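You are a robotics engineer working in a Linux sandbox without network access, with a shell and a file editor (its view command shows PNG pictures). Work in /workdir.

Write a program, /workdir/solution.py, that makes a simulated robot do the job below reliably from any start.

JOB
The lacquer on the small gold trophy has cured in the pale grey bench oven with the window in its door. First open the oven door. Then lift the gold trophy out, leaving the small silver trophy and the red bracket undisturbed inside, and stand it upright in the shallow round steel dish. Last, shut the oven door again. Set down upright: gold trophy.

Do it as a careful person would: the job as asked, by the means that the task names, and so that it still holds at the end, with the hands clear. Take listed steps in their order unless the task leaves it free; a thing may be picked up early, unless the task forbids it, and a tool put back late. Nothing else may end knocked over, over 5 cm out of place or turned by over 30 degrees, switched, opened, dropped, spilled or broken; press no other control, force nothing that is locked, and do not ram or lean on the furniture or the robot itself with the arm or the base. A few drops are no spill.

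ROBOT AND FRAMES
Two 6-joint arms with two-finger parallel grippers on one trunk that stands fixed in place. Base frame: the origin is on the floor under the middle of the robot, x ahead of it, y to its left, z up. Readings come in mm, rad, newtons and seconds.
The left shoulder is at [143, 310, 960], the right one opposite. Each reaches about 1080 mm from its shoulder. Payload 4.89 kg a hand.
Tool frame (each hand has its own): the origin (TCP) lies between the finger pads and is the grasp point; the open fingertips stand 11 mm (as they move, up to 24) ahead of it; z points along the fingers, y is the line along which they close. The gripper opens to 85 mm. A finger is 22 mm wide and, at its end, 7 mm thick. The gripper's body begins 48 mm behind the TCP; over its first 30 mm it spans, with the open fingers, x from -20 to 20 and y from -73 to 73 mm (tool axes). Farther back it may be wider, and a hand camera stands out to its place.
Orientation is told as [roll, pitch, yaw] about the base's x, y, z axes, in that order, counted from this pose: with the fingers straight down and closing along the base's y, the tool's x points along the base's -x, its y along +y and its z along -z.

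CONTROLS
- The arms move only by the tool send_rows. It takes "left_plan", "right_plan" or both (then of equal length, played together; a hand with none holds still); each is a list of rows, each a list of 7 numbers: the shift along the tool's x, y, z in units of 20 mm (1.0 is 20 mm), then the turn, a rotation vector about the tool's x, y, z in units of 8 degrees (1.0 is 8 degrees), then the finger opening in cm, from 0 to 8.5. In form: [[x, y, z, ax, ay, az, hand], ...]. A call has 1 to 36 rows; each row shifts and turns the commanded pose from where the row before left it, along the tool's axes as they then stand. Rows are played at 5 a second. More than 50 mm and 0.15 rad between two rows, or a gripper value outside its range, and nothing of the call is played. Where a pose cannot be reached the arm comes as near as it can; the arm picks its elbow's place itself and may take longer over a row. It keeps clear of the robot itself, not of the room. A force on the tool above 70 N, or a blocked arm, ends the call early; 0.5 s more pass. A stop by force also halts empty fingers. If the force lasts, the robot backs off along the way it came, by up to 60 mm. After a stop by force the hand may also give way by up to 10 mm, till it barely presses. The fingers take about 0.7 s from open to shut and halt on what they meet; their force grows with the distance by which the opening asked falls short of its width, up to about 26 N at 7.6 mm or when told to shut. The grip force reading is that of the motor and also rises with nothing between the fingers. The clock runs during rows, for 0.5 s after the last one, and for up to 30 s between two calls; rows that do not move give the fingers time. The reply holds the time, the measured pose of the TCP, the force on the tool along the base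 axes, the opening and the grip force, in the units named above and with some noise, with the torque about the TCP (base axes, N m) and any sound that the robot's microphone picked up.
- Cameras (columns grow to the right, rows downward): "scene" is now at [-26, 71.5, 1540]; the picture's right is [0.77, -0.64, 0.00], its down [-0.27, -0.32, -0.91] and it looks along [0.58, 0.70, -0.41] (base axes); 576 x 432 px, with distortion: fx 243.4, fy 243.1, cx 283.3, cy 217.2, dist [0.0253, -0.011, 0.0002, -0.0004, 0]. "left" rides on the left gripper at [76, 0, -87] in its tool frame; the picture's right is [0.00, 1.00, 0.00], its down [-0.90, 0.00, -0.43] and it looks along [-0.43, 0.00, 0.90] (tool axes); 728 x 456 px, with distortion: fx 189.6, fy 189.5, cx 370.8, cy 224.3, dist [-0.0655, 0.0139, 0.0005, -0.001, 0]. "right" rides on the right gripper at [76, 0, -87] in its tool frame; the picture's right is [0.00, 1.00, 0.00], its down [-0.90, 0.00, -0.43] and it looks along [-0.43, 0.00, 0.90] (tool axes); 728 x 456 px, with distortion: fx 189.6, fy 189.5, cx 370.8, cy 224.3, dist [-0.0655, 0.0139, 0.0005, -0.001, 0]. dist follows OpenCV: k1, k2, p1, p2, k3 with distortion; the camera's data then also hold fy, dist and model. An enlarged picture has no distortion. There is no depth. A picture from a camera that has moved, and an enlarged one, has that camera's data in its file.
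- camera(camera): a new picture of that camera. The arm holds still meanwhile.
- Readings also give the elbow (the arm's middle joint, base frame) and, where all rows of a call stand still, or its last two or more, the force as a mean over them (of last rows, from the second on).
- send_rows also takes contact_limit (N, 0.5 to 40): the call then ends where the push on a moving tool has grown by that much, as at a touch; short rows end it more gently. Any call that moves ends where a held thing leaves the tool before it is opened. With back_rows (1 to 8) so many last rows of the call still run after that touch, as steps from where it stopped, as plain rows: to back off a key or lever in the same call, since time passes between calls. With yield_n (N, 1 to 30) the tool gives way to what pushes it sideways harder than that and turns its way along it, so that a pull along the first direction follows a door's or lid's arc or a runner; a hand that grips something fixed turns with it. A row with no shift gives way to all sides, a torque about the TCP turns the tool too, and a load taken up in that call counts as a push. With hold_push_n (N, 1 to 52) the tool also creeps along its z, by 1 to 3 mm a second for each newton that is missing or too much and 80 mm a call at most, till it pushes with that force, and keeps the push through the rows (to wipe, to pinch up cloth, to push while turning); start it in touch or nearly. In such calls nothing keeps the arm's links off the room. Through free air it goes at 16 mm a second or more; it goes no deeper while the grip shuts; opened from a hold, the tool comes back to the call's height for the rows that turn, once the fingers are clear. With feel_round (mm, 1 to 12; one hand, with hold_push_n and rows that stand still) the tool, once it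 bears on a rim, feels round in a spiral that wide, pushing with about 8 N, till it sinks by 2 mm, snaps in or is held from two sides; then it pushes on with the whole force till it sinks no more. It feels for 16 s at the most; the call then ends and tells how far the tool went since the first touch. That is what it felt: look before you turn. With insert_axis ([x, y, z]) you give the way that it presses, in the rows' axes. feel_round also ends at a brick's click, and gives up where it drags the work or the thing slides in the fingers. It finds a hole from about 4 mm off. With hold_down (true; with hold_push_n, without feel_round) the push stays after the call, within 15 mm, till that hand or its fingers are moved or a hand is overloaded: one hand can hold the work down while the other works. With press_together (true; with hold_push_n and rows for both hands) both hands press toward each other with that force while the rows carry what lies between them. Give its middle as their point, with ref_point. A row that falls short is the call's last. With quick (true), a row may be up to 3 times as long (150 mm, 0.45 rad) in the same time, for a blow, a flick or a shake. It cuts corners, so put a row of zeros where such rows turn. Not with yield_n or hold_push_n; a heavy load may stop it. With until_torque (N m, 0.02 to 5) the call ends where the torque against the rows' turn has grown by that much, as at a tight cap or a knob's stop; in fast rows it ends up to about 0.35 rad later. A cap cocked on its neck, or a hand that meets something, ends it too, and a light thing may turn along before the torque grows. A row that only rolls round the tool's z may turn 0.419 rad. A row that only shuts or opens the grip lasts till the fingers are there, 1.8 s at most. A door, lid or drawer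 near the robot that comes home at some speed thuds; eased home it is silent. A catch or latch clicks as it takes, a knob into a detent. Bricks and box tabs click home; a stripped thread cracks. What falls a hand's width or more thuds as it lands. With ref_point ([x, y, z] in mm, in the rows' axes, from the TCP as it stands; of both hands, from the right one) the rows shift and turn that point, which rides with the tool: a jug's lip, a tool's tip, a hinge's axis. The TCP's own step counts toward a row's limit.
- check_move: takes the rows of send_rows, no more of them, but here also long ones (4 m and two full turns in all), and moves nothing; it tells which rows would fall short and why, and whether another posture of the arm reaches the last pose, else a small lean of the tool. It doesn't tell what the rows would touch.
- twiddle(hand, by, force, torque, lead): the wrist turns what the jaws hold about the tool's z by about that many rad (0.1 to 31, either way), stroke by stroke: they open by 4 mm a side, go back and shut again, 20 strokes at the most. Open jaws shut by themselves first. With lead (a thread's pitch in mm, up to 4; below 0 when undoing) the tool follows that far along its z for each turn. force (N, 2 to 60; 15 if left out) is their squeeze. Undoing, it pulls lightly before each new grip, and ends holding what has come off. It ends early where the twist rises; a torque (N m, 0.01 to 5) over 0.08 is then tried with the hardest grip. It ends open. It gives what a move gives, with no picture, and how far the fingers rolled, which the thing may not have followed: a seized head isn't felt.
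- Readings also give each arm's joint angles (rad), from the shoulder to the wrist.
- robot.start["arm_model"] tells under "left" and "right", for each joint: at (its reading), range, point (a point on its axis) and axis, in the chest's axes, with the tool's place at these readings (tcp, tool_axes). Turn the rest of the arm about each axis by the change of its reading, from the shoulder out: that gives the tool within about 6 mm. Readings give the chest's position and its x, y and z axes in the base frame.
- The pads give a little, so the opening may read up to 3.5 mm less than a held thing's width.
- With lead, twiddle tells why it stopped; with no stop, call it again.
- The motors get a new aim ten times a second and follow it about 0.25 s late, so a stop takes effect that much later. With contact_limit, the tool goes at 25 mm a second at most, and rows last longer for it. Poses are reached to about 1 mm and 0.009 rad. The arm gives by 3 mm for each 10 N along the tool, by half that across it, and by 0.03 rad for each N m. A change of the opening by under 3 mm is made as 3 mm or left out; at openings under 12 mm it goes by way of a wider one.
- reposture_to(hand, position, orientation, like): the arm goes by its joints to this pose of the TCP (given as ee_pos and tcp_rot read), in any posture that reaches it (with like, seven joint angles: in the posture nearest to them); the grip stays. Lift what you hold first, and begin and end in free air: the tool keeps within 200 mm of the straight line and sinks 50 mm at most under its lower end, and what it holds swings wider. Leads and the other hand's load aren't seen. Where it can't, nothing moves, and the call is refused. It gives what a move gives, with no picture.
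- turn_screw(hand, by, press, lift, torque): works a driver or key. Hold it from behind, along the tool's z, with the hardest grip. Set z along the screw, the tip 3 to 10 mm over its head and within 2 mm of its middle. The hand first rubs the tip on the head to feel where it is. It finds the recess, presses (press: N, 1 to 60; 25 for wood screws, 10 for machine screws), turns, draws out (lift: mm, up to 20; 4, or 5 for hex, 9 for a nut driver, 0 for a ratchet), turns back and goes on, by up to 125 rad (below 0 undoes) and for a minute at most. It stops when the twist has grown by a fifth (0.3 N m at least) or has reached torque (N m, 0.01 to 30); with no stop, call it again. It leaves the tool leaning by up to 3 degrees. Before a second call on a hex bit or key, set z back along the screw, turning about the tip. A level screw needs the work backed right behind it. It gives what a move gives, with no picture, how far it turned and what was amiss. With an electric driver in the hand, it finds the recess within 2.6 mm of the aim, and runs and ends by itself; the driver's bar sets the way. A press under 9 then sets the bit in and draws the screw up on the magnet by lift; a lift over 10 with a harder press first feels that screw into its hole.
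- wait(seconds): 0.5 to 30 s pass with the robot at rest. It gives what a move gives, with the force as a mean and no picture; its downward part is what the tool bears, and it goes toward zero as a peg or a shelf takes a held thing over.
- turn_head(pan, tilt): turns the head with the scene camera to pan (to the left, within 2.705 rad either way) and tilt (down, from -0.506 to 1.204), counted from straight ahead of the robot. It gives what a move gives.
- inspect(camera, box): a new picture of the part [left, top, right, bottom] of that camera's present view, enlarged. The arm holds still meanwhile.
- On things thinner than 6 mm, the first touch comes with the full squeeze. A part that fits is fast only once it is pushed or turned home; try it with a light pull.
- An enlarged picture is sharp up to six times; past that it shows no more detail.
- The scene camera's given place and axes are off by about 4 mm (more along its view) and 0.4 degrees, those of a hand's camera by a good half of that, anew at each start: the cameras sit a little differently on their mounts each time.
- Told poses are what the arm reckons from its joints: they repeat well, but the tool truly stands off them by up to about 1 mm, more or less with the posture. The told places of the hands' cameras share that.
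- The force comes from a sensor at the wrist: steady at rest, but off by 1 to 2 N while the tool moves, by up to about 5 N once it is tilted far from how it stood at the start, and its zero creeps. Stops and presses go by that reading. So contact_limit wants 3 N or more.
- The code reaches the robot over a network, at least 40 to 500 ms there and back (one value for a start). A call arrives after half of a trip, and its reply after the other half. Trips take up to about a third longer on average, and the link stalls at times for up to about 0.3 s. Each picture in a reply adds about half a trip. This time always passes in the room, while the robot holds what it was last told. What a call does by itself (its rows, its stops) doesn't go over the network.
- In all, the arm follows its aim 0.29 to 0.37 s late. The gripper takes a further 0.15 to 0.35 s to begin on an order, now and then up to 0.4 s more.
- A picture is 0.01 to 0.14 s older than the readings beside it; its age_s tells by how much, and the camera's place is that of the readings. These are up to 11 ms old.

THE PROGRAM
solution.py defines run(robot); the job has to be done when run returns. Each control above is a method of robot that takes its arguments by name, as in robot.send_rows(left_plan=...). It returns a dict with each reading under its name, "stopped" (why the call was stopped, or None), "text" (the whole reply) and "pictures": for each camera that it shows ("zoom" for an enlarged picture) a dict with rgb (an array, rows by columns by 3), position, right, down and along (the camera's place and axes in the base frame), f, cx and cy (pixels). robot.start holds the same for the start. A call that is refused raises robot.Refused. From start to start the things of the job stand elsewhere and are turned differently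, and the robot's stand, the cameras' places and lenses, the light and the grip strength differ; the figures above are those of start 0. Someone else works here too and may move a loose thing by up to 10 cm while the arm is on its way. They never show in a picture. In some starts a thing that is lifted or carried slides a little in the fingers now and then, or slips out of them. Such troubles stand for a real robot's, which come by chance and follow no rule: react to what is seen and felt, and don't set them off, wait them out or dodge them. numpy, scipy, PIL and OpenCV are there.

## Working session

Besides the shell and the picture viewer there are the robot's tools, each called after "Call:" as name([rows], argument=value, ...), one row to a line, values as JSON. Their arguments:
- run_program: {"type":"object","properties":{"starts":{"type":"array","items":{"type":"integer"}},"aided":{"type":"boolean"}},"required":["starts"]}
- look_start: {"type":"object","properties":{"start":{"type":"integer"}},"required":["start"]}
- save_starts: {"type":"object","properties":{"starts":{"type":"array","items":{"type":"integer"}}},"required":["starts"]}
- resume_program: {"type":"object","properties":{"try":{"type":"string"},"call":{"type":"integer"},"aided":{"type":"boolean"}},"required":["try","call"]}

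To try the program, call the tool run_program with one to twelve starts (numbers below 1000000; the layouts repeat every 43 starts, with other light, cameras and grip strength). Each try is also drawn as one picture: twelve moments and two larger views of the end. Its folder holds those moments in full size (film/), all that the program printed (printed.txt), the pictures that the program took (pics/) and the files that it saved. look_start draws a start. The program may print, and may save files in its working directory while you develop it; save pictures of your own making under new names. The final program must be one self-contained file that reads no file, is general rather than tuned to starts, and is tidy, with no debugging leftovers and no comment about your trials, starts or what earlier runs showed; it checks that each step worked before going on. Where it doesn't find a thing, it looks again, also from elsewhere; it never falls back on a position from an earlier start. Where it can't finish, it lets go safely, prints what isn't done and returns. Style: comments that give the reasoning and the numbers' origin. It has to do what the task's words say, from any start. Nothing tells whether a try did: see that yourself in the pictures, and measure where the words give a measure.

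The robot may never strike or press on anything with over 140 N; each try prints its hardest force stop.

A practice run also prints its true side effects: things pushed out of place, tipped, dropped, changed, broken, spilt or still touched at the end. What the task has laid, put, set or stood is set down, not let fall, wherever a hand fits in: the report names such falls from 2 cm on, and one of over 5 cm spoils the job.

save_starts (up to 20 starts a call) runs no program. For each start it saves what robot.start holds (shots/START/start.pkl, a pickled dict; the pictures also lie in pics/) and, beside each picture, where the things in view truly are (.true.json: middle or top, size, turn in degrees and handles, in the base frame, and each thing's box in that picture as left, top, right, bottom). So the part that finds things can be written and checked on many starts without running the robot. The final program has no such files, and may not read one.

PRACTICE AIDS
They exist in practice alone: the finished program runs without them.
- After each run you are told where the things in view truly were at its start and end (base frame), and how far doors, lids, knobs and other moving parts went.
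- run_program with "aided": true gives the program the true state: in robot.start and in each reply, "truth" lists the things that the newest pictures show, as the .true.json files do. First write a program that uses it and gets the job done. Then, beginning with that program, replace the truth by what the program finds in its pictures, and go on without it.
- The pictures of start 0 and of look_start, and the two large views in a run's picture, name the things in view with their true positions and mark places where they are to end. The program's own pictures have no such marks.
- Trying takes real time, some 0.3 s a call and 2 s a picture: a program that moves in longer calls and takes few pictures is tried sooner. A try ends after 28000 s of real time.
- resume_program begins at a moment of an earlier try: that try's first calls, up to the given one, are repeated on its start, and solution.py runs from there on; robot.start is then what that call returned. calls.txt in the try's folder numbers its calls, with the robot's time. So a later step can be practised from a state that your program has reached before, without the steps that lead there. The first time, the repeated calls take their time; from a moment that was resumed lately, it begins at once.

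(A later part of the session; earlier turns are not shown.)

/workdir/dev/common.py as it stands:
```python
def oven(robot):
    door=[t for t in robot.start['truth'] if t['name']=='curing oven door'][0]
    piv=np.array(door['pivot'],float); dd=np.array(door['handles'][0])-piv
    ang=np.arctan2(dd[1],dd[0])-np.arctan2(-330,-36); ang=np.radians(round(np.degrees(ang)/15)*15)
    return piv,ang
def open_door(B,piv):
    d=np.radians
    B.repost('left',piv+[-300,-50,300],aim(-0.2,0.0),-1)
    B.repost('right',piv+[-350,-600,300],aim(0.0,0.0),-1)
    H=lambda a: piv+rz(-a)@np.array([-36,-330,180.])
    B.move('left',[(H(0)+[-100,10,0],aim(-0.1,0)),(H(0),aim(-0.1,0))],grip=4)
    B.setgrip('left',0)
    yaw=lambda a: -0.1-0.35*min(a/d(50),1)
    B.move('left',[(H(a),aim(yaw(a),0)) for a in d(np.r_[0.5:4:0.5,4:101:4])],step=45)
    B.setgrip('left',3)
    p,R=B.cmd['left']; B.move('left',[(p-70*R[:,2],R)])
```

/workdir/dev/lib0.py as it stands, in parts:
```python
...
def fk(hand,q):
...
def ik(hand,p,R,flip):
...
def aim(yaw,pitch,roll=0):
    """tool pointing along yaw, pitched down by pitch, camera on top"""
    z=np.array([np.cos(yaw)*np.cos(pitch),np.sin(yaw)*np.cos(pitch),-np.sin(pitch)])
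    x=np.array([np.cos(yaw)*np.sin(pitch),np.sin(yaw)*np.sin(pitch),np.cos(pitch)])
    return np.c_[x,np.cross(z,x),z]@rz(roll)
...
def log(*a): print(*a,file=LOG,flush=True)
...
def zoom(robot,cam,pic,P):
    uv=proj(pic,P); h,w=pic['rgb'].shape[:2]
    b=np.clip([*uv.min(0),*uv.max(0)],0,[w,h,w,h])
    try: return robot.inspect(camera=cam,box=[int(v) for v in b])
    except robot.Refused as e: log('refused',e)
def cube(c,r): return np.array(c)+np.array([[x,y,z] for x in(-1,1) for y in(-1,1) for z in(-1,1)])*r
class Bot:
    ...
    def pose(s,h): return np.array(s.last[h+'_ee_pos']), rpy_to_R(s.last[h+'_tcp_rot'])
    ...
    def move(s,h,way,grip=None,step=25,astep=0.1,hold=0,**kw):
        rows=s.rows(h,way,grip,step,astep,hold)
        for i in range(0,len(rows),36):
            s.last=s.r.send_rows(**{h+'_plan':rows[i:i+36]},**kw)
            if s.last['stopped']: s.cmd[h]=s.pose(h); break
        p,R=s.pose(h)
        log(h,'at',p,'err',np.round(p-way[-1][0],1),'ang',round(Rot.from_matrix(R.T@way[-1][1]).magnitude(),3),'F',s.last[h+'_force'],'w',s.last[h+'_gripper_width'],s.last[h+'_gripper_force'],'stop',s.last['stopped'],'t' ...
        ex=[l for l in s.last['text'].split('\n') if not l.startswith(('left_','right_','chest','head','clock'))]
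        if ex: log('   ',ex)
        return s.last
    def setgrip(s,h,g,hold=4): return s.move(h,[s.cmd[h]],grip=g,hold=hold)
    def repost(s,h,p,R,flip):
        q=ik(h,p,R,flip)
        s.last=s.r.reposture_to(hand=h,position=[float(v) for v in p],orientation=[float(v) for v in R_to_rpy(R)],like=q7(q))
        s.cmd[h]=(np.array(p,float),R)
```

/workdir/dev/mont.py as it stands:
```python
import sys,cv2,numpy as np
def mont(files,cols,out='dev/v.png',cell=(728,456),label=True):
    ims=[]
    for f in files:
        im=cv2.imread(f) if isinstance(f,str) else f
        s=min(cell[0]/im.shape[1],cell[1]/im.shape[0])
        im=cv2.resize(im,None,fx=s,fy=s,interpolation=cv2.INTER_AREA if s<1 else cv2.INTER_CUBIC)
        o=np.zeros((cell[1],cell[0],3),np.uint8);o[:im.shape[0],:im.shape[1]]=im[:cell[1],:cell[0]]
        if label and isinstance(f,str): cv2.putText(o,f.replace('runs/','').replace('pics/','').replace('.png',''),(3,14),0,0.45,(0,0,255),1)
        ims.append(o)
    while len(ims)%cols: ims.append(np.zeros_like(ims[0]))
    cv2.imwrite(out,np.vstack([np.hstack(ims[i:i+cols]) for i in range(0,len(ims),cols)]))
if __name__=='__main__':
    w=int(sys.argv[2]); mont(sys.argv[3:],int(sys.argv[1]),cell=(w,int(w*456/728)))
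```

Call:
run_program(starts=[1], aided=true)

```text
start 1: the program ran to its end; ended at 183 s after 68 calls; force stops 1, the hardest at 70 N; side effects: trophy tipped; picture: runs/008_start1/film.png
truly, at the start (base frame, mm): curing oven door middle [815.0, 30.0, 1074.0], turned to 0.0 degrees (shut 0.0, open 110.0); trophy middle [884.0, -20.0, 1048.0], turned -155.0 degrees; steel parts dish middle [823.0, -395.0, 913.0], turned 85.0 degrees; trophy middle [1021.0, -70.0, 1048.0], turned 153.0 degrees; powdered bracket middle [999.0, 130.0, 1018.0], turned -60.0 degrees; curing oven heat dial middle [818.0, -225.0, 1100.0], turned to 0.0 degrees (shut 0.0, open 90.0)
truly, at the end (base frame, mm): curing oven door middle [623.0, 229.0, 1074.0], turned to 99.8 degrees (shut 0.0, open 110.0); trophy middle [915.0, -57.0, 1015.0], turned -132.0 degrees; steel parts dish middle [823.0, -395.0, 913.0], turned 85.0 degrees; trophy middle [1021.0, -70.0, 1048.0], turned 153.0 degrees; powdered bracket middle [999.0, 130.0, 1018.0], turned -60.0 degrees; curing oven stop button middle [821.0, -250.0, 960.0], slid to -0.0 (shut 0.0, open 5.0); curing oven heat dial middle [818.0, -225.0, 1100.0], turned to 0.0 degrees (shut 0.0, open 90.0); paint shaker start button middle [861.0, -540.0, 935.0], slid to -0.0 (shut 0.0, open 5.0); curing oven start button middle [821.0, -200.0, 960.0], slid to -0.0 (shut 0.0, open 5.0); paint shaker stop button middle [861.0, -590.0, 935.0], slid to -0.0 (shut 0.0, open 5.0); tarnished bolt middle [710.0, 449.0, 910.0], turned -90.0 degrees; shaker cradle middle [1016.0, -650.0, 1030.0], slid to -0.0 (shut -15.0, open 15.0); shaker clamp arm middle [998.0, -650.0, 1132.0], turned to -0.0 degrees (shut 0.0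, open 100.0); shaker clamp middle [990.0, -650.0, 1156.0], turned to -0.0 degrees (shut 0.0, open 100.0)
truly, parts that move: curing oven door turns from 0 (shut) to 110 (open) degrees: 0 at the start, 0 to 99.8 on the way, 99.8 at the end; curing oven heat dial turns from 0 (shut) to 90 (open) degrees: 0 at the start, 0 to 0 on the way, 0 at the end; curing oven start button slides from 0 (shut) to 5 (open) mm: -0 at the start, -0 to -0 on the way, -0 at the end; curing oven stop button slides from 0 (shut) to 5 (open) mm: -0 at the start, -0 to -0 on the way, -0 at the end; wing nuts drawer slides from 0 (shut) to 115 (open) mm: 0 at the start, 0 to 0 on the way, 0 at the end; curing oven fan turns from 0 (shut) to 360 (open) degrees: 0 at the start, 0 to 0 on the way, 0 at the end; paint shaker start button slides from 0 (shut) to 5 (open) mm: -0 at the start, -0 to -0 on the way, -0 at the end; paint shaker stop button slides from 0 (shut) to 5 (open) mm: -0 at the start, -0 to -0 on the way, -0 at the end
```

```bash
cd /workdir; d=$(ls -d runs/*_start1 | tail -1); cut -c1-230 $d/log.txt | grep -v "joints allow" | sed -e 's/right at.*err/err/' | awk '/^     oven/{printf "%s\n",$0;next}{printf "%s ",$0}' | cut -c1-330; python3 dev/mont.py 4 480 $(ls $d/pics/*.png | grep -v 000_)
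```

```text
left at [ 766.6 -119.8 1080. ] err [-0.4  0.2  0. ] ang 0.004 F [-0.1, 0.4, 1.7] w 40.5 0.1 stop None t 12.9 left at [ 766.8 -119.9 1079.8] err [-0.2  0.1 -0.2] ang 0.004 F [0.1, -1.0, 1.4] w 9.5 37.7 stop None t 15.4 left at [ 482.5  302.1 1079.1] err [-1.8 -0.7 -0.9] ang 0.009 F [-2.4, 1.1, 2.8] w 9.5 37.6 stop None t 22.7 lef
err [-24.8  -1.2  -0.8] ang 0.002 F [-5.1, 2.0, 0.0] w 0.0 30.5 stop None t 33.4      oven [ 115.2 -126.2  189.2]
up err [-26.5  -2.7 -35.3] ang 0.007 F [-4.3, 1.8, -0.1] w 0.0 30.5 stop None t 34.7      oven [ 113.5 -127.7  199.7]
err [-25.6  -2.5 -34.8] ang 0.005 F [-5.1, 1.7, 0.6] w 0.0 30.3 stop None t 35.9      oven [ 114.4 -127.5  155.2]
down err [-25.8  -2.3  -4.5] ang 0.003 F [-4.2, 1.7, 0.3] w 0.0 30.5 stop stopped in row 3 (right hand): the force on the tool changed by as much as was asked; the commanded pose now lies on the row's li      oven [ 114.2 -127.3  115.5]
err [-11.8  -2.2 -28.7] ang 0.011 F [-4.3, 2.2, 0.4] w 0.0 30.4 stop None t 40.3      oven [ 128.2 -127.2  161.3]
left err [-13.1 -65.3 -29.1] ang 0.014 F [-5.1, 1.7, 0.2] w 0.0 30.7 stop None t 41.4      oven [ 126.9 -125.3  160.9]
err [-12.3 -65.7 -28.7] ang 0.013 F [-5.0, 2.2, 0.0] w 0.0 30.6 stop None t 42.8      oven [ 127.7 -190.7  161.3]
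err [-11.4 -66.3 -30.6] ang 0.014 F [-4.6, 1.9, 0.3] w 0.0 30.4 stop None t 44.9      oven [ -11.4 -191.3  159.4]
err [-11.8 -66.3 -30.4] ang 0.014 F [-5.2, 1.8, -0.4] w 0.0 30.7 stop None t 46.2      oven [ -11.8 -191.3  194.6]
cam front err [-12.2 -65.7 -28.3] ang 0.014 F [-5.0, 1.8, 0.5] w 0.0 30.1 stop None t 52.6      oven [ 127.8 -190.7  196.7]
err [-12.6 -66.5 -31. ] ang 0.014 F [-4.7, 1.9, 0.3] w 0.0 30.2 stop None t 54.7      oven [ -12.6 -191.5  194. ]
err [-11.3 -66.5 -29.9] ang 0.016 F [-5.2, 2.1, 0.2] w 65.3 0.1 stop None t 56.6      oven [ -11.3 -296.5  160.1]
err [-19.  -68.3 -30. ] ang 0.021 F [-26.7, -5.4, -1.0] w 68.3 9.6 stop None t 57.9      oven [  11.  -298.3  162. ]
err [-33.9 -63.7 -29.8] ang 0.084 F [-60.7, 4.8, -3.9] w 74.5 20.7 stop None t 60.1      oven [  47.1 -293.7  162.2]
err [-33.9 -63.6 -29.8] ang 0.086 F [-60.4, 4.8, -3.6] w 74.5 20.9 stop None t 66.8 z 192 [([915.0, -57.0, 1015.0], 87), ([1021.0, -70.0, 1048.0], 0)] err [-33.9 -63.6 -29.7] ang 0.085 F [-60.4, 4.9, -3.6] w 74.5 20.2 stop None t 73.5 err [-11.1 -64.9 -30.5] ang 0.015 F [-4.8, 4.2, -0.8] w 66.6 0.1 stop None t 75.0      oven [  
err [-34.2 -64.5 -29.6] ang 0.084 F [-61.2, 5.4, -1.4] w 74.8 20.5 stop None t 77.3      oven [  46.8 -294.5  148.4]
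err [-34.2 -64.5 -29.6] ang 0.084 F [-61.4, 5.5, -0.9] w 74.8 20.7 stop None t 83.9 z 178 [([915.0, -57.0, 1015.0], 87), ([1021.0, -70.0, 1048.0], 0)] err [-34.2 -64.5 -29.5] ang 0.084 F [-61.0, 5.3, -1.3] w 74.8 20.9 stop None t 91.5 err [-10.9 -65.1 -29.4] ang 0.018 F [-5.1, 4.1, 0.1] w 66.6 0.1 stop None t 92.9      oven [  1
err [-34.  -64.6 -30.2] ang 0.085 F [-60.5, 4.4, -1.3] w 74.8 21.7 stop None t 94.6      oven [  47.  -294.6  134.8]
err [-33.9 -64.6 -30.1] ang 0.086 F [-60.6, 3.6, -1.4] w 74.8 21.1 stop None t 101.3 z 165 [([915.0, -57.0, 1015.0], 87), ([1021.0, -70.0, 1048.0], 0)] err [-33.9 -64.6 -30.1] ang 0.086 F [-60.7, 3.7, -1.3] w 74.8 21.0 stop None t 108.0 err [-11.7 -65.6 -30. ] ang 0.017 F [-5.5, 4.1, 0.0] w 66.6 0.0 stop None t 109.5      oven [
err [-34.1 -65.3 -30.1] ang 0.088 F [-62.3, 3.1, -2.7] w 74.8 22.2 stop None t 111.8      oven [  46.9 -295.3  121.9]
err [-34.1 -65.3 -30. ] ang 0.089 F [-62.1, 2.8, -2.7] w 74.5 22.5 stop None t 118.5 z 152 [([915.0, -57.0, 1015.0], 87), ([1021.0, -70.0, 1048.0], 0)] err [-34.1 -65.3 -29.9] ang 0.089 F [-62.0, 3.0, -2.6] w 74.5 22.4 stop None t 125.2 err [-11.  -64.9 -30.2] ang 0.016 F [-4.6, 4.2, -0.5] w 66.0 0.0 stop None t 126.6      oven 
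err [-34.1 -64.4 -30.6] ang 0.086 F [-61.8, 4.2, -2.5] w 74.5 21.7 stop None t 128.3      oven [  46.9 -294.4  111.4]
err [-33.9 -64.5 -30.5] ang 0.089 F [-62.1, 4.3, -2.5] w 74.5 21.5 stop None t 135.0 z 142 [([915.0, -57.0, 1015.0], 87), ([1021.0, -70.0, 1048.0], 0)] err [-33.9 -64.4 -30.4] ang 0.088 F [-62.3, 3.8, -2.5] w 74.5 21.8 stop None t 142.5 err [-11.4 -65.3 -29.5] ang 0.017 F [-5.6, 3.6, 1.5] w 66.3 0.1 stop None t 143.9      oven [
err [-45.3 -57.1 -29.7] ang 0.041 F [-9.2, 0.3, 3.7] w 68.7 1.4 stop stopped in row 4 (right hand): the force on the tool passed its limit at 70 N (the readings are from after the stop); the command      oven [  35.7 -287.1  100.3]
err [-12.2   4.5   1.2] ang 0.016 F [-8.3, 1.0, 2.3] w 0.0 30.5 stop stopped in row 2 (right hand): the held thing left the tool; the commanded pose is now the measured one t 148.1 z 130 [([915.0, -57.0, 1015.0], 87), ([1021.0, -70.0, 1048.0], 0)] err [-0.3 -0.1  0.1] ang 0.002 F [-4.3, 2.2, 0.2] w 64.9 0.0 stop None t 151.2 err
err [ 1.2 -0.3 -0.3] ang 0.005 F [-4.7, 1.6, -0.3] w 0.0 29.7 stop None t 156.3 [-4.6, 1.5, -0.5] err [ 1.1 -0.1 -0.6] ang 0.006 F [-4.4, 1.8, 0.1] w 0.0 29.1 stop None t 159.2      oven [  82.1 -230.1  189.4]
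[-4.7, 1.7, 0.0] err [ 1.4 -0.2 -0.2] ang 0.005 F [-5.1, 1.9, 0.0] w 0.0 29.5 stop None t 164.2      oven [ -98.6 -230.2  189.8]
err [ 0.5  0.1 -0.3] ang 0.006 F [-4.7, 1.9, 0.1] w 0.0 29.7 stop None t 168.1      oven [ -99.5 -604.9  189.7]
err [ 1.2 -0.3 -0.5] ang 0.004 F [-4.6, 1.9, -0.1] w 0.0 29.9 stop None t 170.2      oven [  21.2 -605.3  119.5]
[-5.0, 1.5, 0.1] err [1.1 0.  0. ] ang 0.005 F [-4.9, 1.2, 0.2] w 0.0 30.1 stop None t 177.0      oven [  21.1 -605.    70. ]
err [1.2 0.  0.1] ang 0.006 F [-4.8, 1.6, 0.2] w 70.7 0.1 stop None t 180.5 err [ 0.3  0.  -0.3] ang 0.005 F [-4.8, 1.9, -0.1] w 70.7 0.1 stop None t 182.2      oven [ -59.7 -605.   129.7]
```

```bash
cd /workdir; d=runs/008_start1; sed -n 5,26p $d/log.txt | cut -c1-420
```

```text
left at [ 482.5  302.1 1079.1] err [-1.8 -0.7 -0.9] ang 0.009 F [-2.4, 1.1, 2.8] w 9.5 37.6 stop None t 22.7
    ["left joints allow a turn about the tool's z of: [2.967, -2.967]"]
left at [ 483.2  302.  1079.1] err [-1.1 -0.8 -0.9] ang 0.002 F [0.3, 0.7, 1.5] w 29.9 0.1 stop None t 25.0
    ["left joints allow a turn about the tool's z of: [2.967, -2.967]"]
left at [ 420.6  332.5 1079.7] err [-0.6 -0.7 -0.3] ang 0.003 F [0.1, 1.3, 1.5] w 29.9 0.1 stop None t 26.6
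    ["left joints allow a turn about the tool's z of: [2.967, -2.967]"]
right at [ 653.    85.3 1089.6] err [ 0.   0.3 -0.4] ang 0.001 F [-4.7, 2.4, 0.4] w 0.0 30.9 stop None t 30.3
    ["right joints allow a turn about the tool's z of: [2.967, -2.967]"]
     oven [-150.  -124.7  189.6]
right at [ 918.2   83.8 1089.2] err [-24.8  -1.2  -0.8] ang 0.002 F [-5.1, 2.0, 0.0] w 0.0 30.5 stop None t 33.4
    ['right hand out of reach, approached as far as the arm can: row 10 (row 10: joint 3 at its end (1 is at the shoulder); short by 25.0 mm and 0.0 rad)', "right joints allow a turn about the tool's z of: [2.967, -2.967]"]
     oven [ 115.2 -126.2  189.2]
up
right at [ 916.5   82.3 1099.7] err [-26.5  -2.7 -35.3] ang 0.007 F [-4.3, 1.8, -0.1] w 0.0 30.5 stop None t 34.7
    ['right hand out of reach, approached as far as the arm can: row 1 (row 1: joint 3 at its end (1 is at the shoulder); short by 12.0 mm and 0.0 rad)', "right joints allow a turn about the tool's z of: [2.967, -2.967]"]
     oven [ 113.5 -127.7  199.7]
right at [ 917.4   82.5 1055.2] err [-25.6  -2.5 -34.8] ang 0.005 F [-5.1, 1.7, 0.6] w 0.0 30.3 stop None t 35.9
    ["right joints allow a turn about the tool's z of: [2.967, -2.967]"]
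     oven [ 114.4 -127.5  155.2]
down
right at [ 917.2   82.7 1015.5] err [-25.8  -2.3  -4.5] ang 0.003 F [-4.2, 1.7, 0.3] w 0.0 30.5 stop stopped in row 3 (right hand): the force on the tool changed by as much as was asked; the commanded pose now lies on the row's line, as far along as the tool got t 38.8
    ["right joints allow a turn about the tool's z of: [2.967, -2.967]", "stopped in row 3 (right hand): the force on the tool changed by as much as was asked; the commanded pose now lies on the row's line, as far along as the tool got"]
```

```bash
cd /workdir; python3 - <<'E'
s=open('dev/lib0.py').read()
s=s.replace("""            if s.last['stopped']: s.cmd[h]=s.pose(h); break
""","""            if 'out of reach' in s.last['text']: log(s.last['text']); raise RuntimeError('reach')
            if s.last['stopped']: s.cmd[h]=s.pose(h); break
""").replace("'head','clock'))]","'head','clock','stopped')) and 'joints allow' not in l]").replace("'stop',s.last['stopped'],","'stop',(s.last['stopped'] or '')[28:70],")
open('dev/lib0.py','w').write(s)
E
cat > dev/x5.py <<'E'
def run(robot):
    B=Bot(robot); piv,ang=oven(robot); open_door(B,piv)
    h='right'; R=aim(0,0); 
    def mv(P,R=R,**k):
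        r=B.move(h,[(piv+P,R)],**k)
        if k.get('contact_limit'): log('*  oven',B.pose(h)[0]-piv,bool(r['stopped']),r[h+'_force'],r[h+'_ft_torque'])
        return r
    def shot():
        pic=robot.camera(camera=h)['pictures'][h]; zoom(robot,h,pic,cube(B.pose(h)[0],45))
    def tro(r): return [ (np.array(t['centre'])-piv,t['tilt'],t['yaw']) for t in r['truth'] if t['name']=='trophy'][0]
    mv([-150,-210,190],grip=6.5,step=40)
    g=np.array([66,-210,0.])
    for z in [196,186,176,166,156,146,136,126]:
        r=mv(g+[-8,0,z],step=15); r=B.setgrip(h,0); log('* z',z,r[h+'_gripper_width'],r[h+'_force'],tro(r))
        if z in(176,136): shot()
        B.setgrip(h,6.5); g[:2]=tro(B.last)[0][:2]
    mv(g+[-5,0,182],step=15); B.setgrip(h,0)
    log('*',robot.wait(seconds=1)['right_force'])
    r=mv(g+[-5,0,192]); log('*',robot.wait(seconds=1)['right_force'],tro(r)); shot()
    mv([-100,-210,192]); mv([-100,-419,192]); r=mv([-47,-419,120]); shot()
    log('*',robot.wait(seconds=1)['right_force'],tro(r))
    r=mv([-47,-419,80],contact_limit=3,step=3); log('*',tro(r)); shot()
    B.setgrip(h,7); r=mv([-130,-419,130]); shot(); log('*',tro(r))
    mv([-130,-240,190],grip=0); mv([170,-240,190],step=30)
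    log('* up');mv([170,-240,235],contact_limit=5); mv([170,-240,190])
    log('* down');mv([170,-240,120],contact_limit=5); mv([170,-240,190])
    log('* right');mv([170,-300,190],contact_limit=5); mv([170,-240,190])
    mv([60,-240,190]); mv([60,-240,225]); log('* cam front'); mv([150,-240,225],contact_limit=5); mv([0,-240,225])
E
cat dev/lib0.py dev/common.py dev/x5.py > solution.py
```

```text
(no output)
```

Call:
run_program(starts=[7], aided=true)

```text
start 7: the program crashed; ended at 5 s after 1 calls; force stops 0; side effects: none; picture: runs/009_start7/film.png
truly, at the start (base frame, mm): curing oven door middle [765.0, -20.0, 1074.0], turned to 0.0 degrees (shut 0.0, open 110.0); trophy middle [819.0, -50.0, 1048.0], turned 169.0 degrees; steel parts dish middle [711.0, -259.0, 913.0], turned -123.0 degrees; trophy middle [956.0, 63.0, 1048.0], turned 169.0 degrees; powdered bracket middle [865.0, 63.0, 1018.0], turned -174.0 degrees
truly, at the end (base frame, mm): curing oven door middle [765.0, -20.0, 1074.0], turned to 0.0 degrees (shut 0.0, open 110.0); trophy middle [819.0, -50.0, 1048.0], turned 169.0 degrees; steel parts dish middle [711.0, -259.0, 913.0], turned -123.0 degrees; trophy middle [956.0, 63.0, 1048.0], turned 169.0 degrees; powdered bracket middle [865.0, 63.0, 1018.0], turned -174.0 degrees
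truly, parts that move: curing oven door turns from 0 (shut) to 110 (open) degrees: 0 at the start, 0 to 0 on the way, 0 at the end
Traceback (most recent call last):
  File "solution.py", line 123, in run
    B=Bot(robot); piv,ang=oven(robot); open_door(B,piv)
                                       ~~~~~~~~~^^^^^^^
  File "solution.py", line 114, in open_door
    B.repost('right',piv+[-350,-600,300],aim(0.0,0.0),-1)
    ~~~~~~~~^^^^^^^^^^^^^^^^^^^^^^^^^^^^^^^^^^^^^^^^^^^^^
  File "solution.py", line 104, in repost
    s.last=s.r.reposture_to(hand=h,position=[float(v) for v in p],orientation=[float(v) for v in R_to_rpy(R)],like=q7(q))
                                                                                                                   ~~^^^
  File "solution.py", line 52, in q7
    def q7(q): return [float(v) for v in (q[0],q[1],0,q[2],q[3],q[4],q[5])]
                                          ~^^^
TypeError: 'NoneType' object is not subscriptable
```

```bash
cd /workdir; d=$(ls -d runs/*_start7 | tail -1); grep -E '^\*|^    ' $d/log.txt | cut -c1-200; python3 dev/mont.py 4 480 $(ls $d/pics/*.png | grep -v 000_)
```

```text
Traceback (most recent call last):
  File "/workdir/dev/mont.py", line 14, in <module>
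    w=int(sys.argv[2]); mont(sys.argv[3:],int(sys.argv[1]),cell=(w,int(w*456/728)))
                        ~~~~^^^^^^^^^^^^^^^^^^^^^^^^^^^^^^^^^^^^^^^^^^^^^^^^^^^^^^^
  File "/workdir/dev/mont.py", line 12, in mont
    cv2.imwrite(out,np.vstack([np.hstack(ims[i:i+cols]) for i in range(0,len(ims),cols)]))
                    ~~~~~~~~~^^^^^^^^^^^^^^^^^^^^^^^^^^^^^^^^^^^^^^^^^^^^^^^^^^^^^^^^^^^^
ValueError: need at least one array to concatenate
```

```bash
cd /workdir; sed -i "s/B.repost('right',piv+\[-350,-600,300\],aim(0.0,0.0),-1)/B.repost('right',[480,-280,1250],aim(0.0,0.0),-1)/" dev/common.py; cat dev/lib0.py dev/common.py dev/x5.py > solution.py
```

```text
(no output)
```

Call:
run_program(starts=[7], aided=true)

```text
start 7: the program crashed; ended at 27 s after 7 calls; force stops 0; side effects: none; picture: runs/010_start7/film.png
truly, at the start (base frame, mm): curing oven door middle [765.0, -20.0, 1074.0], turned to 0.0 degrees (shut 0.0, open 110.0); trophy middle [819.0, -50.0, 1048.0], turned 169.0 degrees; steel parts dish middle [711.0, -259.0, 913.0], turned -123.0 degrees; trophy middle [956.0, 63.0, 1048.0], turned 169.0 degrees; powdered bracket middle [865.0, 63.0, 1018.0], turned -174.0 degrees
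truly, at the end (base frame, mm): curing oven door middle [573.0, 179.0, 1074.0], turned to 99.9 degrees (shut 0.0, open 110.0); trophy middle [819.0, -50.0, 1048.0], turned 169.0 degrees; steel parts dish middle [711.0, -259.0, 913.0], turned -123.0 degrees; trophy middle [956.0, 63.0, 1048.0], turned 169.0 degrees; powdered bracket middle [865.0, 63.0, 1018.0], turned -174.0 degrees; curing oven heat dial middle [768.0, -275.0, 1100.0], turned to 0.0 degrees (shut 0.0, open 90.0); tarnished bolt middle [660.0, 399.0, 910.0], turned -90.0 degrees; tarnished bolt middle [710.0, 399.0, 910.0], turned -90.0 degrees; tarnished bolt middle [760.0, 399.0, 910.0], turned -90.0 degrees; curing oven stop button middle [771.0, -300.0, 960.0], slid to -0.0 (shut 0.0, open 5.0); curing oven start button middle [771.0, -250.0, 960.0], slid to -0.0 (shut 0.0, open 5.0)
truly, parts that move: curing oven door turns from 0 (shut) to 110 (open) degrees: 0 at the start, 0 to 99.9 on the way, 99.9 at the end; curing oven heat dial turns from 0 (shut) to 90 (open) degrees: 0 at the start, 0 to 0 on the way, 0 at the end; curing oven stop button slides from 0 (shut) to 5 (open) mm: -0 at the start, -0 to -0 on the way, -0 at the end; curing oven start button slides from 0 (shut) to 5 (open) mm: -0 at the start, -0 to -0 on the way, -0 at the end
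Traceback (most recent call last):
  File "solution.py", line 123, in run
    B=Bot(robot); piv,ang=oven(robot); open_door(B,piv)
                                       ~~~~~~~~~^^^^^^^
  File "solution.py", line 121, in open_door
    p,R=B.cmd['left']; B.move('left',[(p-70*R[:,2],R)])
                       ~~~~~~^^^^^^^^^^^^^^^^^^^^^^^^^^
  File "solution.py", line 94, in move
    if 'out of reach' in s.last['text']: log(s.last['text']); raise RuntimeError('reach')
                                                              ^^^^^^^^^^^^^^^^^^^^^^^^^^^
RuntimeError: reach
```

```bash
cd /workdir; d=$(ls -d runs/*_start7 | tail -1); grep -E '^\*|^    ' $d/log.txt | cut -c1-200; python3 dev/mont.py 4 480 $(ls $d/pics/*.png | grep -v 000_)
```

```text
Traceback (most recent call last):
  File "/workdir/dev/mont.py", line 14, in <module>
    w=int(sys.argv[2]); mont(sys.argv[3:],int(sys.argv[1]),cell=(w,int(w*456/728)))
                        ~~~~^^^^^^^^^^^^^^^^^^^^^^^^^^^^^^^^^^^^^^^^^^^^^^^^^^^^^^^
  File "/workdir/dev/mont.py", line 12, in mont
    cv2.imwrite(out,np.vstack([np.hstack(ims[i:i+cols]) for i in range(0,len(ims),cols)]))
                    ~~~~~~~~~^^^^^^^^^^^^^^^^^^^^^^^^^^^^^^^^^^^^^^^^^^^^^^^^^^^^^^^^^^^^
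ValueError: need at least one array to concatenate
```

```bash
cd /workdir; tail -2 runs/010_start7/log.txt | cut -c1-300; sed -i "s/4:101:4/4:93:4/; /B.setgrip('left',3)/d; /p-70\*R/d" dev/common.py; cat dev/lib0.py dev/common.py dev/x5.py > solution.py
```

```text
chest axes: [[1.0, 0.0, 0.0], [0.0, 1.0, 0.0002], [0.0, -0.0002, 1.0]]
head pan, tilt: [0.023, 0.508]
```

Call:
run_program(starts=[7], aided=true)

```text
start 7: the program ran to its end; ended at 122 s after 66 calls; force stops 0; side effects: oven door is still touched; picture: runs/011_start7/film.png
truly, at the start (base frame, mm): curing oven door middle [765.0, -20.0, 1074.0], turned to 0.0 degrees (shut 0.0, open 110.0); trophy middle [819.0, -50.0, 1048.0], turned 169.0 degrees; steel parts dish middle [711.0, -259.0, 913.0], turned -123.0 degrees; trophy middle [956.0, 63.0, 1048.0], turned 169.0 degrees; powdered bracket middle [865.0, 63.0, 1018.0], turned -174.0 degrees
truly, at the end (base frame, mm): curing oven door middle [572.0, 155.0, 1074.0], turned to 92.1 degrees (shut 0.0, open 110.0); trophy middle [712.0, -258.0, 956.0], turned 171.0 degrees; steel parts dish middle [711.0, -259.0, 913.0], turned -123.0 degrees; trophy middle [956.0, 63.0, 1048.0], turned 169.0 degrees; powdered bracket middle [865.0, 63.0, 1018.0], turned -174.0 degrees; curing oven heat dial middle [768.0, -275.0, 1100.0], turned to 0.0 degrees (shut 0.0, open 90.0); curing oven start button middle [771.0, -250.0, 960.0], slid to -0.0 (shut 0.0, open 5.0); curing oven stop button middle [771.0, -300.0, 960.0], slid to -0.0 (shut 0.0, open 5.0); tarnished bolt middle [660.0, 399.0, 910.0], turned -90.0 degrees; curing oven fan middle [1098.0, -20.0, 1120.0], turned to 0.0 degrees (shut 0.0, open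 360.0); tarnished bolt middle [710.0, 399.0, 910.0], turned -90.0 degrees; tape roll middle [916.0, 240.0, 913.0], turned 72.0 degrees; tarnished bolt middle [760.0, 399.0, 910.0], turned -90.0 degrees
truly, parts that move: curing oven door turns from 0 (shut) to 110 (open) degrees: 0 at the start, 0 to 92.1 on the way, 92.1 at the end; curing oven heat dial turns from 0 (shut) to 90 (open) degrees: 0 at the start, 0 to 0 on the way, 0 at the end; curing oven stop button slides from 0 (shut) to 5 (open) mm: -0 at the start, -0 to -0 on the way, -0 at the end; curing oven start button slides from 0 (shut) to 5 (open) mm: -0 at the start, -0 to -0 on the way, -0 at the end; curing oven fan turns from 0 (shut) to 360 (open) degrees: 0 at the start, 0 to 0 on the way, 0 at the end; paint shaker start button slides from 0 (shut) to 5 (open) mm: -0 at the start, -0 to -0 on the way, -0 at the end; paint shaker stop button slides from 0 (shut) to 5 (open) mm: -0 at the start, -0 to -0 on the way, -0 at the end; wing nuts drawer slides from 0 (shut) to 115 (open) mm: -0 at the start, -0 to -0 on the way, -0 at the end
```

```bash
cd /workdir; d=$(ls -d runs/*_start7 | tail -1); grep -E '^\*|^    ' $d/log.txt | cut -c1-200; python3 dev/mont.py 4 480 $(ls $d/pics/*.png | grep -v 000_)
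```

```text
* z 196 45.6 [2.2, 0.9, 4.7] (array([  66., -210.,  148.]), 0, 169.0)
* z 186 44.8 [2.3, 0.7, 5.1] (array([  66., -210.,  148.]), 0, 169.0)
* z 176 43.1 [3.9, 0.7, 4.0] (array([  67., -210.,  148.]), 0, 169.0)
* z 166 41.2 [3.3, 1.1, 5.0] (array([  67., -210.,  148.]), 0, 169.0)
* z 156 39.1 [4.3, 0.7, 4.5] (array([  67., -209.,  148.]), 0, 169.0)
* z 146 36.9 [2.7, 1.1, 5.3] (array([  67., -209.,  148.]), 0, 169.0)
* z 136 34.4 [3.6, 0.9, 4.7] (array([  67., -208.,  148.]), 0, 170.0)
* z 126 31.9 [3.4, 0.4, 4.7] (array([  67., -207.,  148.]), 0, 171.0)
* [3.0, 1.4, 4.4]
* [3.2, 1.1, 2.1] (array([  67., -207.,  157.]), 0, 171.0)
* [3.0, 0.9, 2.6] (array([ -42., -419.,   86.]), 0, 171.0)
*  oven [ -45.4 -418.1   89.5] True [3.5, 1.0, 4.8] [0.0, 0.63, -0.09]
* (array([ -41., -418.,   56.]), 0, 171.0)
* (array([ -41., -418.,   56.]), 0, 171.0)
    ['the right forearm leant on something, up to 41 N', 'stops so far: 1']
* up
    ['the right forearm leant on something, up to 71 N', 'hardest press of base, trunk or arm so far: 70 N', 'stops so far: 2']
*  oven [ 161.2 -238.   188.1] True [3.4, 1.0, 4.5] [-0.04, 0.62, -0.13]
    ['the right forearm leant on something, up to 35 N', 'hardest press of base, trunk or arm so far: 70 N', 'stops so far: 3']
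* down
    ['the right forearm leant on something, up to 83 N', 'hardest press of base, trunk or arm so far: 82 N', 'stops so far: 3']
*  oven [ 160.3 -237.7  161.3] True [3.3, 1.1, 4.6] [-0.05, 0.64, -0.13]
    ['the right forearm leant on something, up to 75 N', 'hardest press of base, trunk or arm so far: 82 N', 'stops so far: 4']
* right
    ['the right forearm leant on something, up to 46 N', 'hardest press of base, trunk or arm so far: 82 N', 'stops so far: 4']
*  oven [ 163.8 -258.3  171.7] True [3.4, 0.9, 4.2] [-0.05, 0.59, -0.11]
    ['the right forearm leant on something, up to 66 N', 'hardest press of base, trunk or arm so far: 82 N', 'stops so far: 5']
    ['the right forearm leant on something, up to 44 N', 'hardest press of base, trunk or arm so far: 82 N', 'stops so far: 5']
    ['hardest press of base, trunk or arm so far: 82 N', 'stops so far: 5']
* cam front
    ['hardest press of base, trunk or arm so far: 82 N', 'stops so far: 5']
*  oven [ 110.2 -239.   222.8] True [3.2, 0.9, 4.3] [-0.05, 0.57, -0.11]
    ['hardest press of base, trunk or arm so far: 82 N', 'stops so far: 5']
```

```bash
cd /workdir; grep -A1 -n "923\.\|91[0-9]\.[0-9] *-" runs/011_start7/log.txt | grep "right at" | cut -c1-200; python3 - <<'E'
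import sys; sys.path.insert(0,'dev')
from lib0 import *
piv=np.array([753,160,900.])
for P in [(161.2,-238,188.1),(160.3,-237.7,161.3),(163.8,-258.3,171.7)]:
    q=ik('right',piv+P,aim(0,0),-1); d=fk('right',q)[2]
    print(q,{k:np.round(v-piv) for k,v in d.items() if k in('el','w1','w2')},d['et'])
E
ls runs/011_start7/film; python3 dev/mont.py 4 480 $(ls runs/011_start7/pics/*.png | grep -v 000_) runs/011_start7/film/{08,09,10}*
```

```text
53:right at [ 914.8  -78.8 1088.2] err [-8.2  1.2 -1.8] ang 0.004 F [3.4, 0.6, 4.6] w 0.0 31.1 stop d): the arm was blocked (forearm on someth t 104.5
56:right at [ 914.2  -78.  1088.1] err [ -8.8   2.  -46.9] ang 0.007 F [3.4, 1.0, 4.5] w 0.0 31.2 stop ): the arm was blocked (forearm on somethi t 106.0
59:right at [ 913.9  -77.  1087.3] err [-9.1  3.  -2.7] ang 0.009 F [3.2, 1.0, 4.6] w 0.0 31.7 stop ): the arm was blocked (forearm on somethi t 106.8
62:right at [ 913.3  -77.7 1061.3] err [-9.7  2.3 41.3] ang 0.016 F [3.3, 1.1, 4.6] w 0.0 31.1 stop ): the force on the tool changed by as muc t 109.7
65:right at [ 913.1  -77.8 1060.9] err [ -9.9   2.2 -29.1] ang 0.018 F [3.1, 1.2, 4.8] w 0.0 30.9 stop ): the arm was blocked (forearm on somethi t 110.7
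68:right at [ 916.8  -98.3 1071.7] err [ -6.2  41.7 -18.3] ang 0.016 F [3.4, 0.9, 4.2] w 0.0 31.5 stop ): the force on the tool changed by as muc t 112.8
71:right at [ 916.8  -98.4 1071.8] err [ -6.2 -18.4 -18.2] ang 0.014 F [3.4, 1.0, 4.3] w 0.0 31.0 stop ): the arm was blocked (forearm on somethi t 113.8
[ 0.317  0.793  0.958  0.18  -1.888  0.   ] {'el': array([-408., -479.,  358.]), 'w1': array([ -41., -359.,  288.]), 'w2': array([ -81., -238.,  288.])} [-0.312  0.95   0.   ]
[ 0.318  0.807  1.003  0.239 -1.889  0.   ] {'el': array([-404., -477.,  354.]), 'w1': array([ -42., -358.,  261.]), 'w2': array([ -82., -238.,  261.])} [-0.313  0.95   0.   ]
[ 0.288  0.781  1.021  0.232 -1.859  0.   ] {'el': array([-408., -488.,  362.]), 'w1': array([ -42., -380.,  272.]), 'w2': array([ -78., -258.,  272.])} [-0.284  0.959  0.   ]
00_0s.png
01_16s.png
02_29s.png
03_35s.png
04_46s.png
05_58s.png
06_68s.png
07_80s.png
08_91s.png
09_97s.png
10_111s.png
11_122s.png
```

View /workdir/dev/v.png

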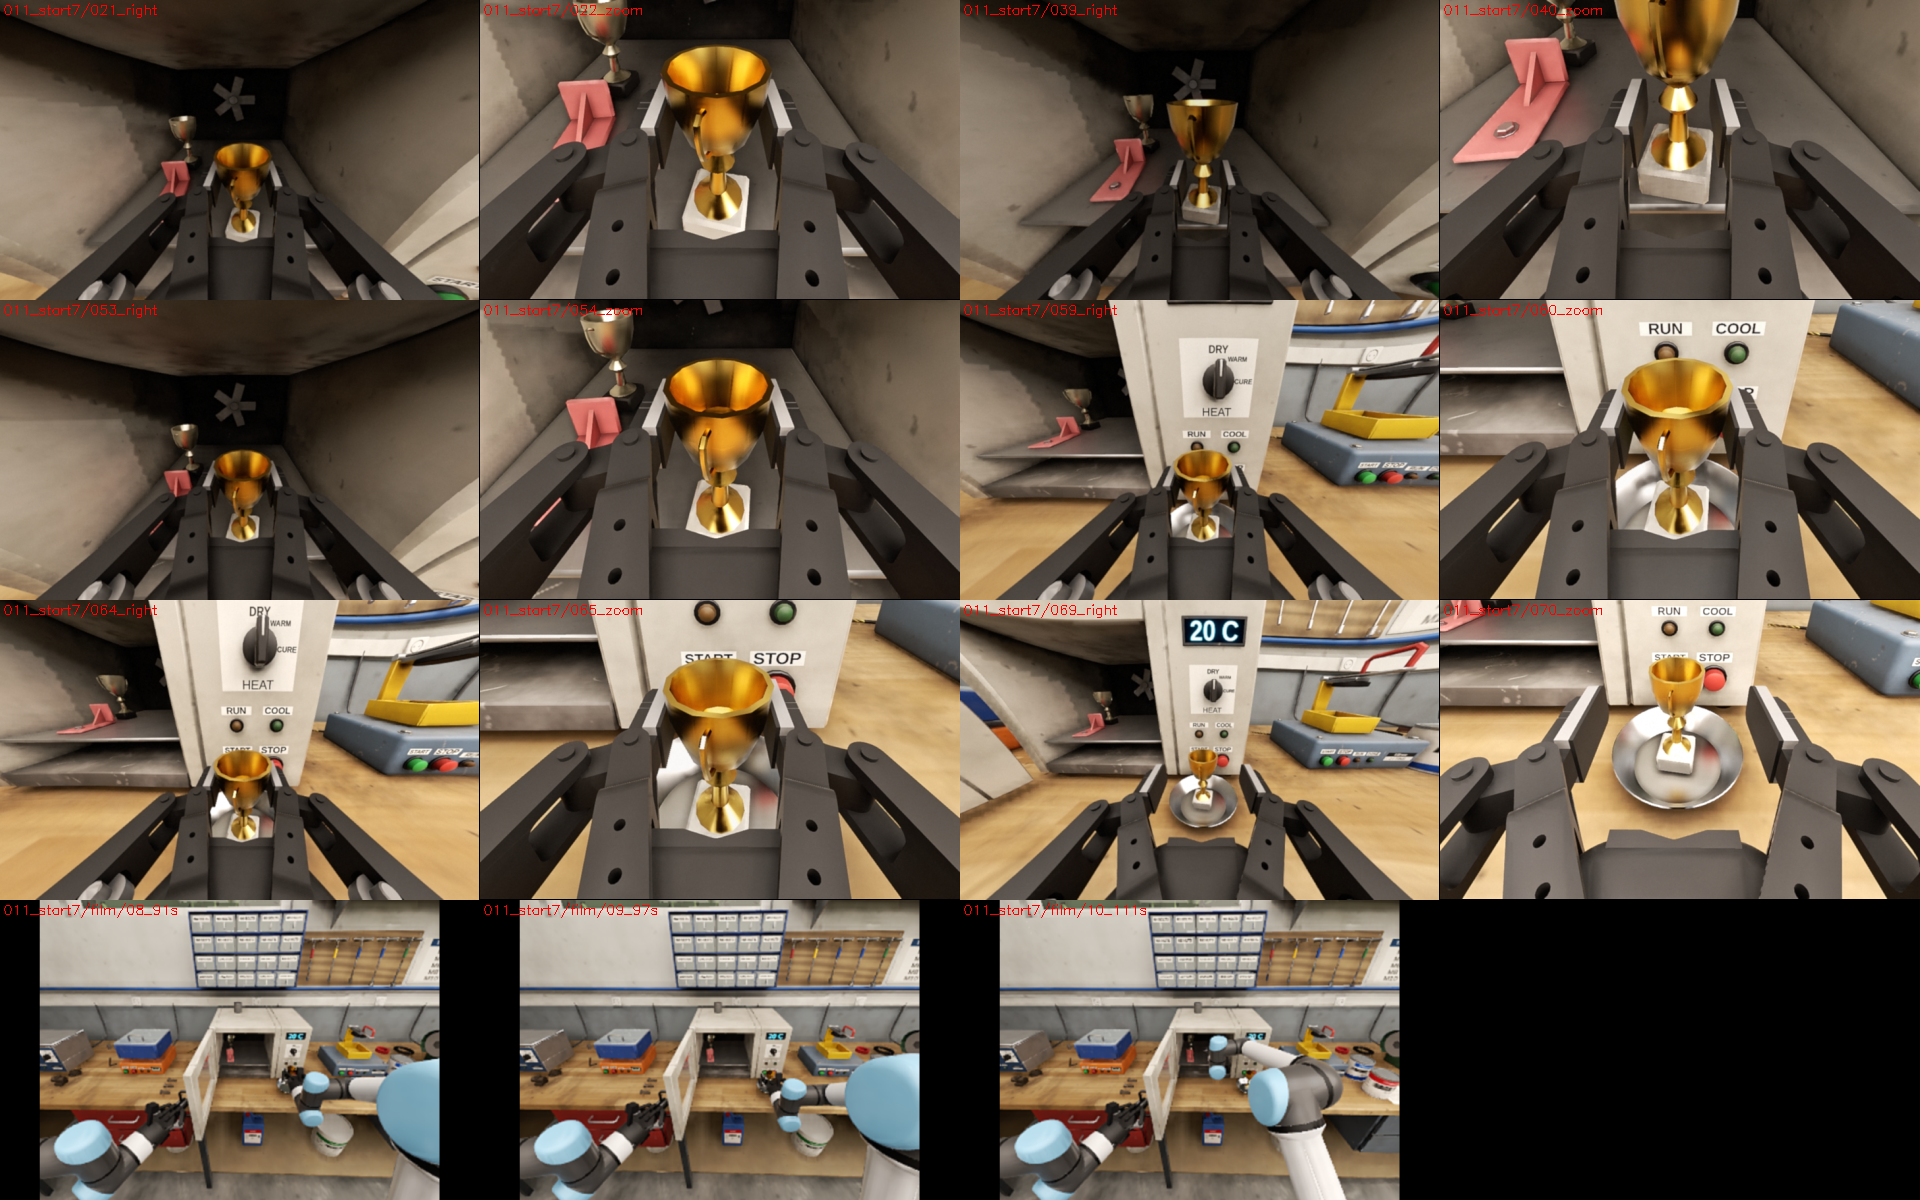

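```bash
cd /workdir; cat > dev/x6.py <<'E'
def run(robot):
    B=Bot(robot); piv,ang=oven(robot)
    B.repost('left',[430,300,1350],aim(0,0.3),-1)
    h='right'
    B.repost(h,[480,-280,1350],aim(0.0,0.0),-1)
    def mv(P,R,**k):
        r=B.move(h,[(piv+P,R)],**k); return r
    def touch(name,P,R,d,L):
        mv(P,R,step=40); r=mv(np.array(P)+np.array(d)*L,R,contact_limit=4,step=2.5)
        log('*',name,B.pose(h)[0]-piv,bool(r['stopped']),r[h+'_force']); mv(P,R,step=40)
    def creep(name,P,R,d,n):
        mv(P,R,step=40); P=np.array(P,float)
        for i in range(n):
            r=mv(P+np.array(d)*2.5*(i+1),R)
            if 'leant' in r['text'] or r['stopped']: break
        D=fk(h,B.q(h))[2]
        log('*',name,i,'cmd',P+np.array(d)*2.5*(i+1),'tcp',B.pose(h)[0]-piv,{k:np.round(D[k]-piv,1) for k in('w1','w2','w3')},'et',D['et'],'a5',D['a5'],[l for l in r['text'].split('\n') if 'leant' in l])
        mv(P,R,step=40)
    R=aim(0,0)
    B.setgrip(h,0)
    mv([-60,-420,420],R,step=40)
    touch('panel top, level',[180,-420,400],R,[0,0,-1],50)
    creep('w3 bottom',[310,-420,400],R,[0,0,-1],14)
    mv([180,-420,480],R,step=40); mv([180,-420,480],aim(0,0,1.5)); 
    touch('rolled 170',[180,-420,450],aim(0,0,2.95),[0,0,-1],90)
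    mv([180,-420,480],aim(0,0,1.5)); mv([180,-420,480],R); mv([-100,-420,480],R,step=40)
    touch('panel face',[-30,-490,200],R,[1,0,0],50)
    touch('door face',[-50,-30,200],aim(0.3,0),[1,0,0],40)
    mv([-100,-300,300],R,step=40)
    # tool down in the wrist-up posture: forearm end foremost
    Rd=aim(0,np.pi/2)
    mv([-260,-300,200],aim(0,0.8),step=40); mv([-330,-300,100],Rd,step=40)
    for y in (-330,-200,-60):
        best=None
        for x in np.arange(-330,-100,1.):
            q=ik(h,piv+[x,y,50],Rd,-1)
            if q is None: break
            D=fk(h,q)[2]
            if D['w1'][0]-piv[0]>-85 or D['w2'][0]-piv[0]>-80: break
        mv([-330,y,50],Rd,step=40)
        creep('fore',[x,y,50],Rd,[1,0,0],20); mv([-330,y,50],Rd,step=40)
E
cat dev/lib0.py dev/common.py dev/x6.py > solution.py
```

```text
(no output)
```

Call:
run_program(starts=[7], aided=true)

```text
start 7: the program crashed; ended at 21 s after 8 calls; force stops 0; side effects: none; picture: runs/012_start7/film.png
truly, at the start (base frame, mm): curing oven door middle [765.0, -20.0, 1074.0], turned to 0.0 degrees (shut 0.0, open 110.0); trophy middle [819.0, -50.0, 1048.0], turned 169.0 degrees; steel parts dish middle [711.0, -259.0, 913.0], turned -123.0 degrees; trophy middle [956.0, 63.0, 1048.0], turned 169.0 degrees; powdered bracket middle [865.0, 63.0, 1018.0], turned -174.0 degrees
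truly, at the end (base frame, mm): curing oven door middle [765.0, -20.0, 1074.0], turned to 0.0 degrees (shut 0.0, open 110.0); trophy middle [819.0, -50.0, 1048.0], turned 169.0 degrees; steel parts dish middle [711.0, -259.0, 913.0], turned -123.0 degrees; trophy middle [956.0, 63.0, 1048.0], turned 169.0 degrees; powdered bracket middle [865.0, 63.0, 1018.0], turned -174.0 degrees; spoke nuts drawer middle [1210.0, -278.0, 1396.0], slid to 0.0 (shut 0.0, open 115.0); dome nuts drawer middle [1210.0, -154.0, 1396.0], slid to 0.0 (shut 0.0, open 115.0); rim bolts drawer middle [1210.0, -278.0, 1490.0], slid to 0.0 (shut 0.0, open 115.0); curing oven heat dial middle [768.0, -275.0, 1100.0], turned to 0.0 degrees (shut 0.0, open 90.0); pinch bolts drawer middle [1210.0, -154.0, 1490.0], slid to 0.0 (shut 0.0, open 115.0); wing nuts drawer middle [1210.0, -30.0, 1396.0], slid to -0.0 (shut 0.0, open 115.0); m-ten nuts drawer middle [1210.0, -278.0, 1584.0], slid to 0.0 (shut 0.0, open 115.0); flange bolts drawer middle [1210.0, -30.0, 1490.0], slid to 0.0 (shut 0.0, open 115.0); m-eight nuts drawer middle [1210.0, -154.0, 1584.0], slid to 0.0 (shut 0.0, open 115.0); curing oven start button middle [771.0, -250.0, 960.0], slid to -0.0 (shut 0.0, open 5.0); curing oven stop button middle [771.0, -300.0, 960.0], slid to -0.0 (shut 0.0, open 5.0)
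truly, parts that move: curing oven door turns from 0 (shut) to 110 (open) degrees: 0 at the start, 0 to 0 on the way, 0 at the end; curing oven heat dial turns from 0 (shut) to 90 (open) degrees: 0 at the start, 0 to 0 on the way, 0 at the end; curing oven start button slides from 0 (shut) to 5 (open) mm: -0 at the start, -0 to -0 on the way, -0 at the end; curing oven stop button slides from 0 (shut) to 5 (open) mm: -0 at the start, -0 to -0 on the way, -0 at the end; spoke nuts drawer slides from 0 (shut) to 115 (open) mm: 0 at the start, 0 to 0 on the way, 0 at the end; dome nuts drawer slides from 0 (shut) to 115 (open) mm: 0 at the start, 0 to 0 on the way, 0 at the end; rim bolts drawer slides from 0 (shut) to 115 (open) mm: 0 at the start, 0 to 0 on the way, 0 at the end; pinch bolts drawer slides from 0 (shut) to 115 (open) mm: 0 at the start, 0 to 0 on the way, 0 at the end
Traceback (most recent call last):
  File "solution.py", line 142, in run
    creep('w3 bottom',[310,-420,400],R,[0,0,-1],14)
    ~~~~~^^^^^^^^^^^^^^^^^^^^^^^^^^^^^^^^^^^^^^^^^^
  File "solution.py", line 131, in creep
    mv(P,R,step=40); P=np.array(P,float)
    ~~^^^^^^^^^^^^^
  File "solution.py", line 126, in mv
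    r=B.move(h,[(piv+P,R)],**k); return r
  File "solution.py", line 94, in move
    if 'out of reach' in s.last['text']: log(s.last['text']); raise RuntimeError('reach')
                                                              ^^^^^^^^^^^^^^^^^^^^^^^^^^^
RuntimeError: reach
```

```bash
cd /workdir; d=$(ls -d runs/*_start7 | tail -1); grep -E '^\*' $d/log.txt | sed 's/array//g' | cut -c1-330
```

```text
* panel top, level [ 179.6 -420.3  382.5] True [3.2, 1.0, 5.4]
```

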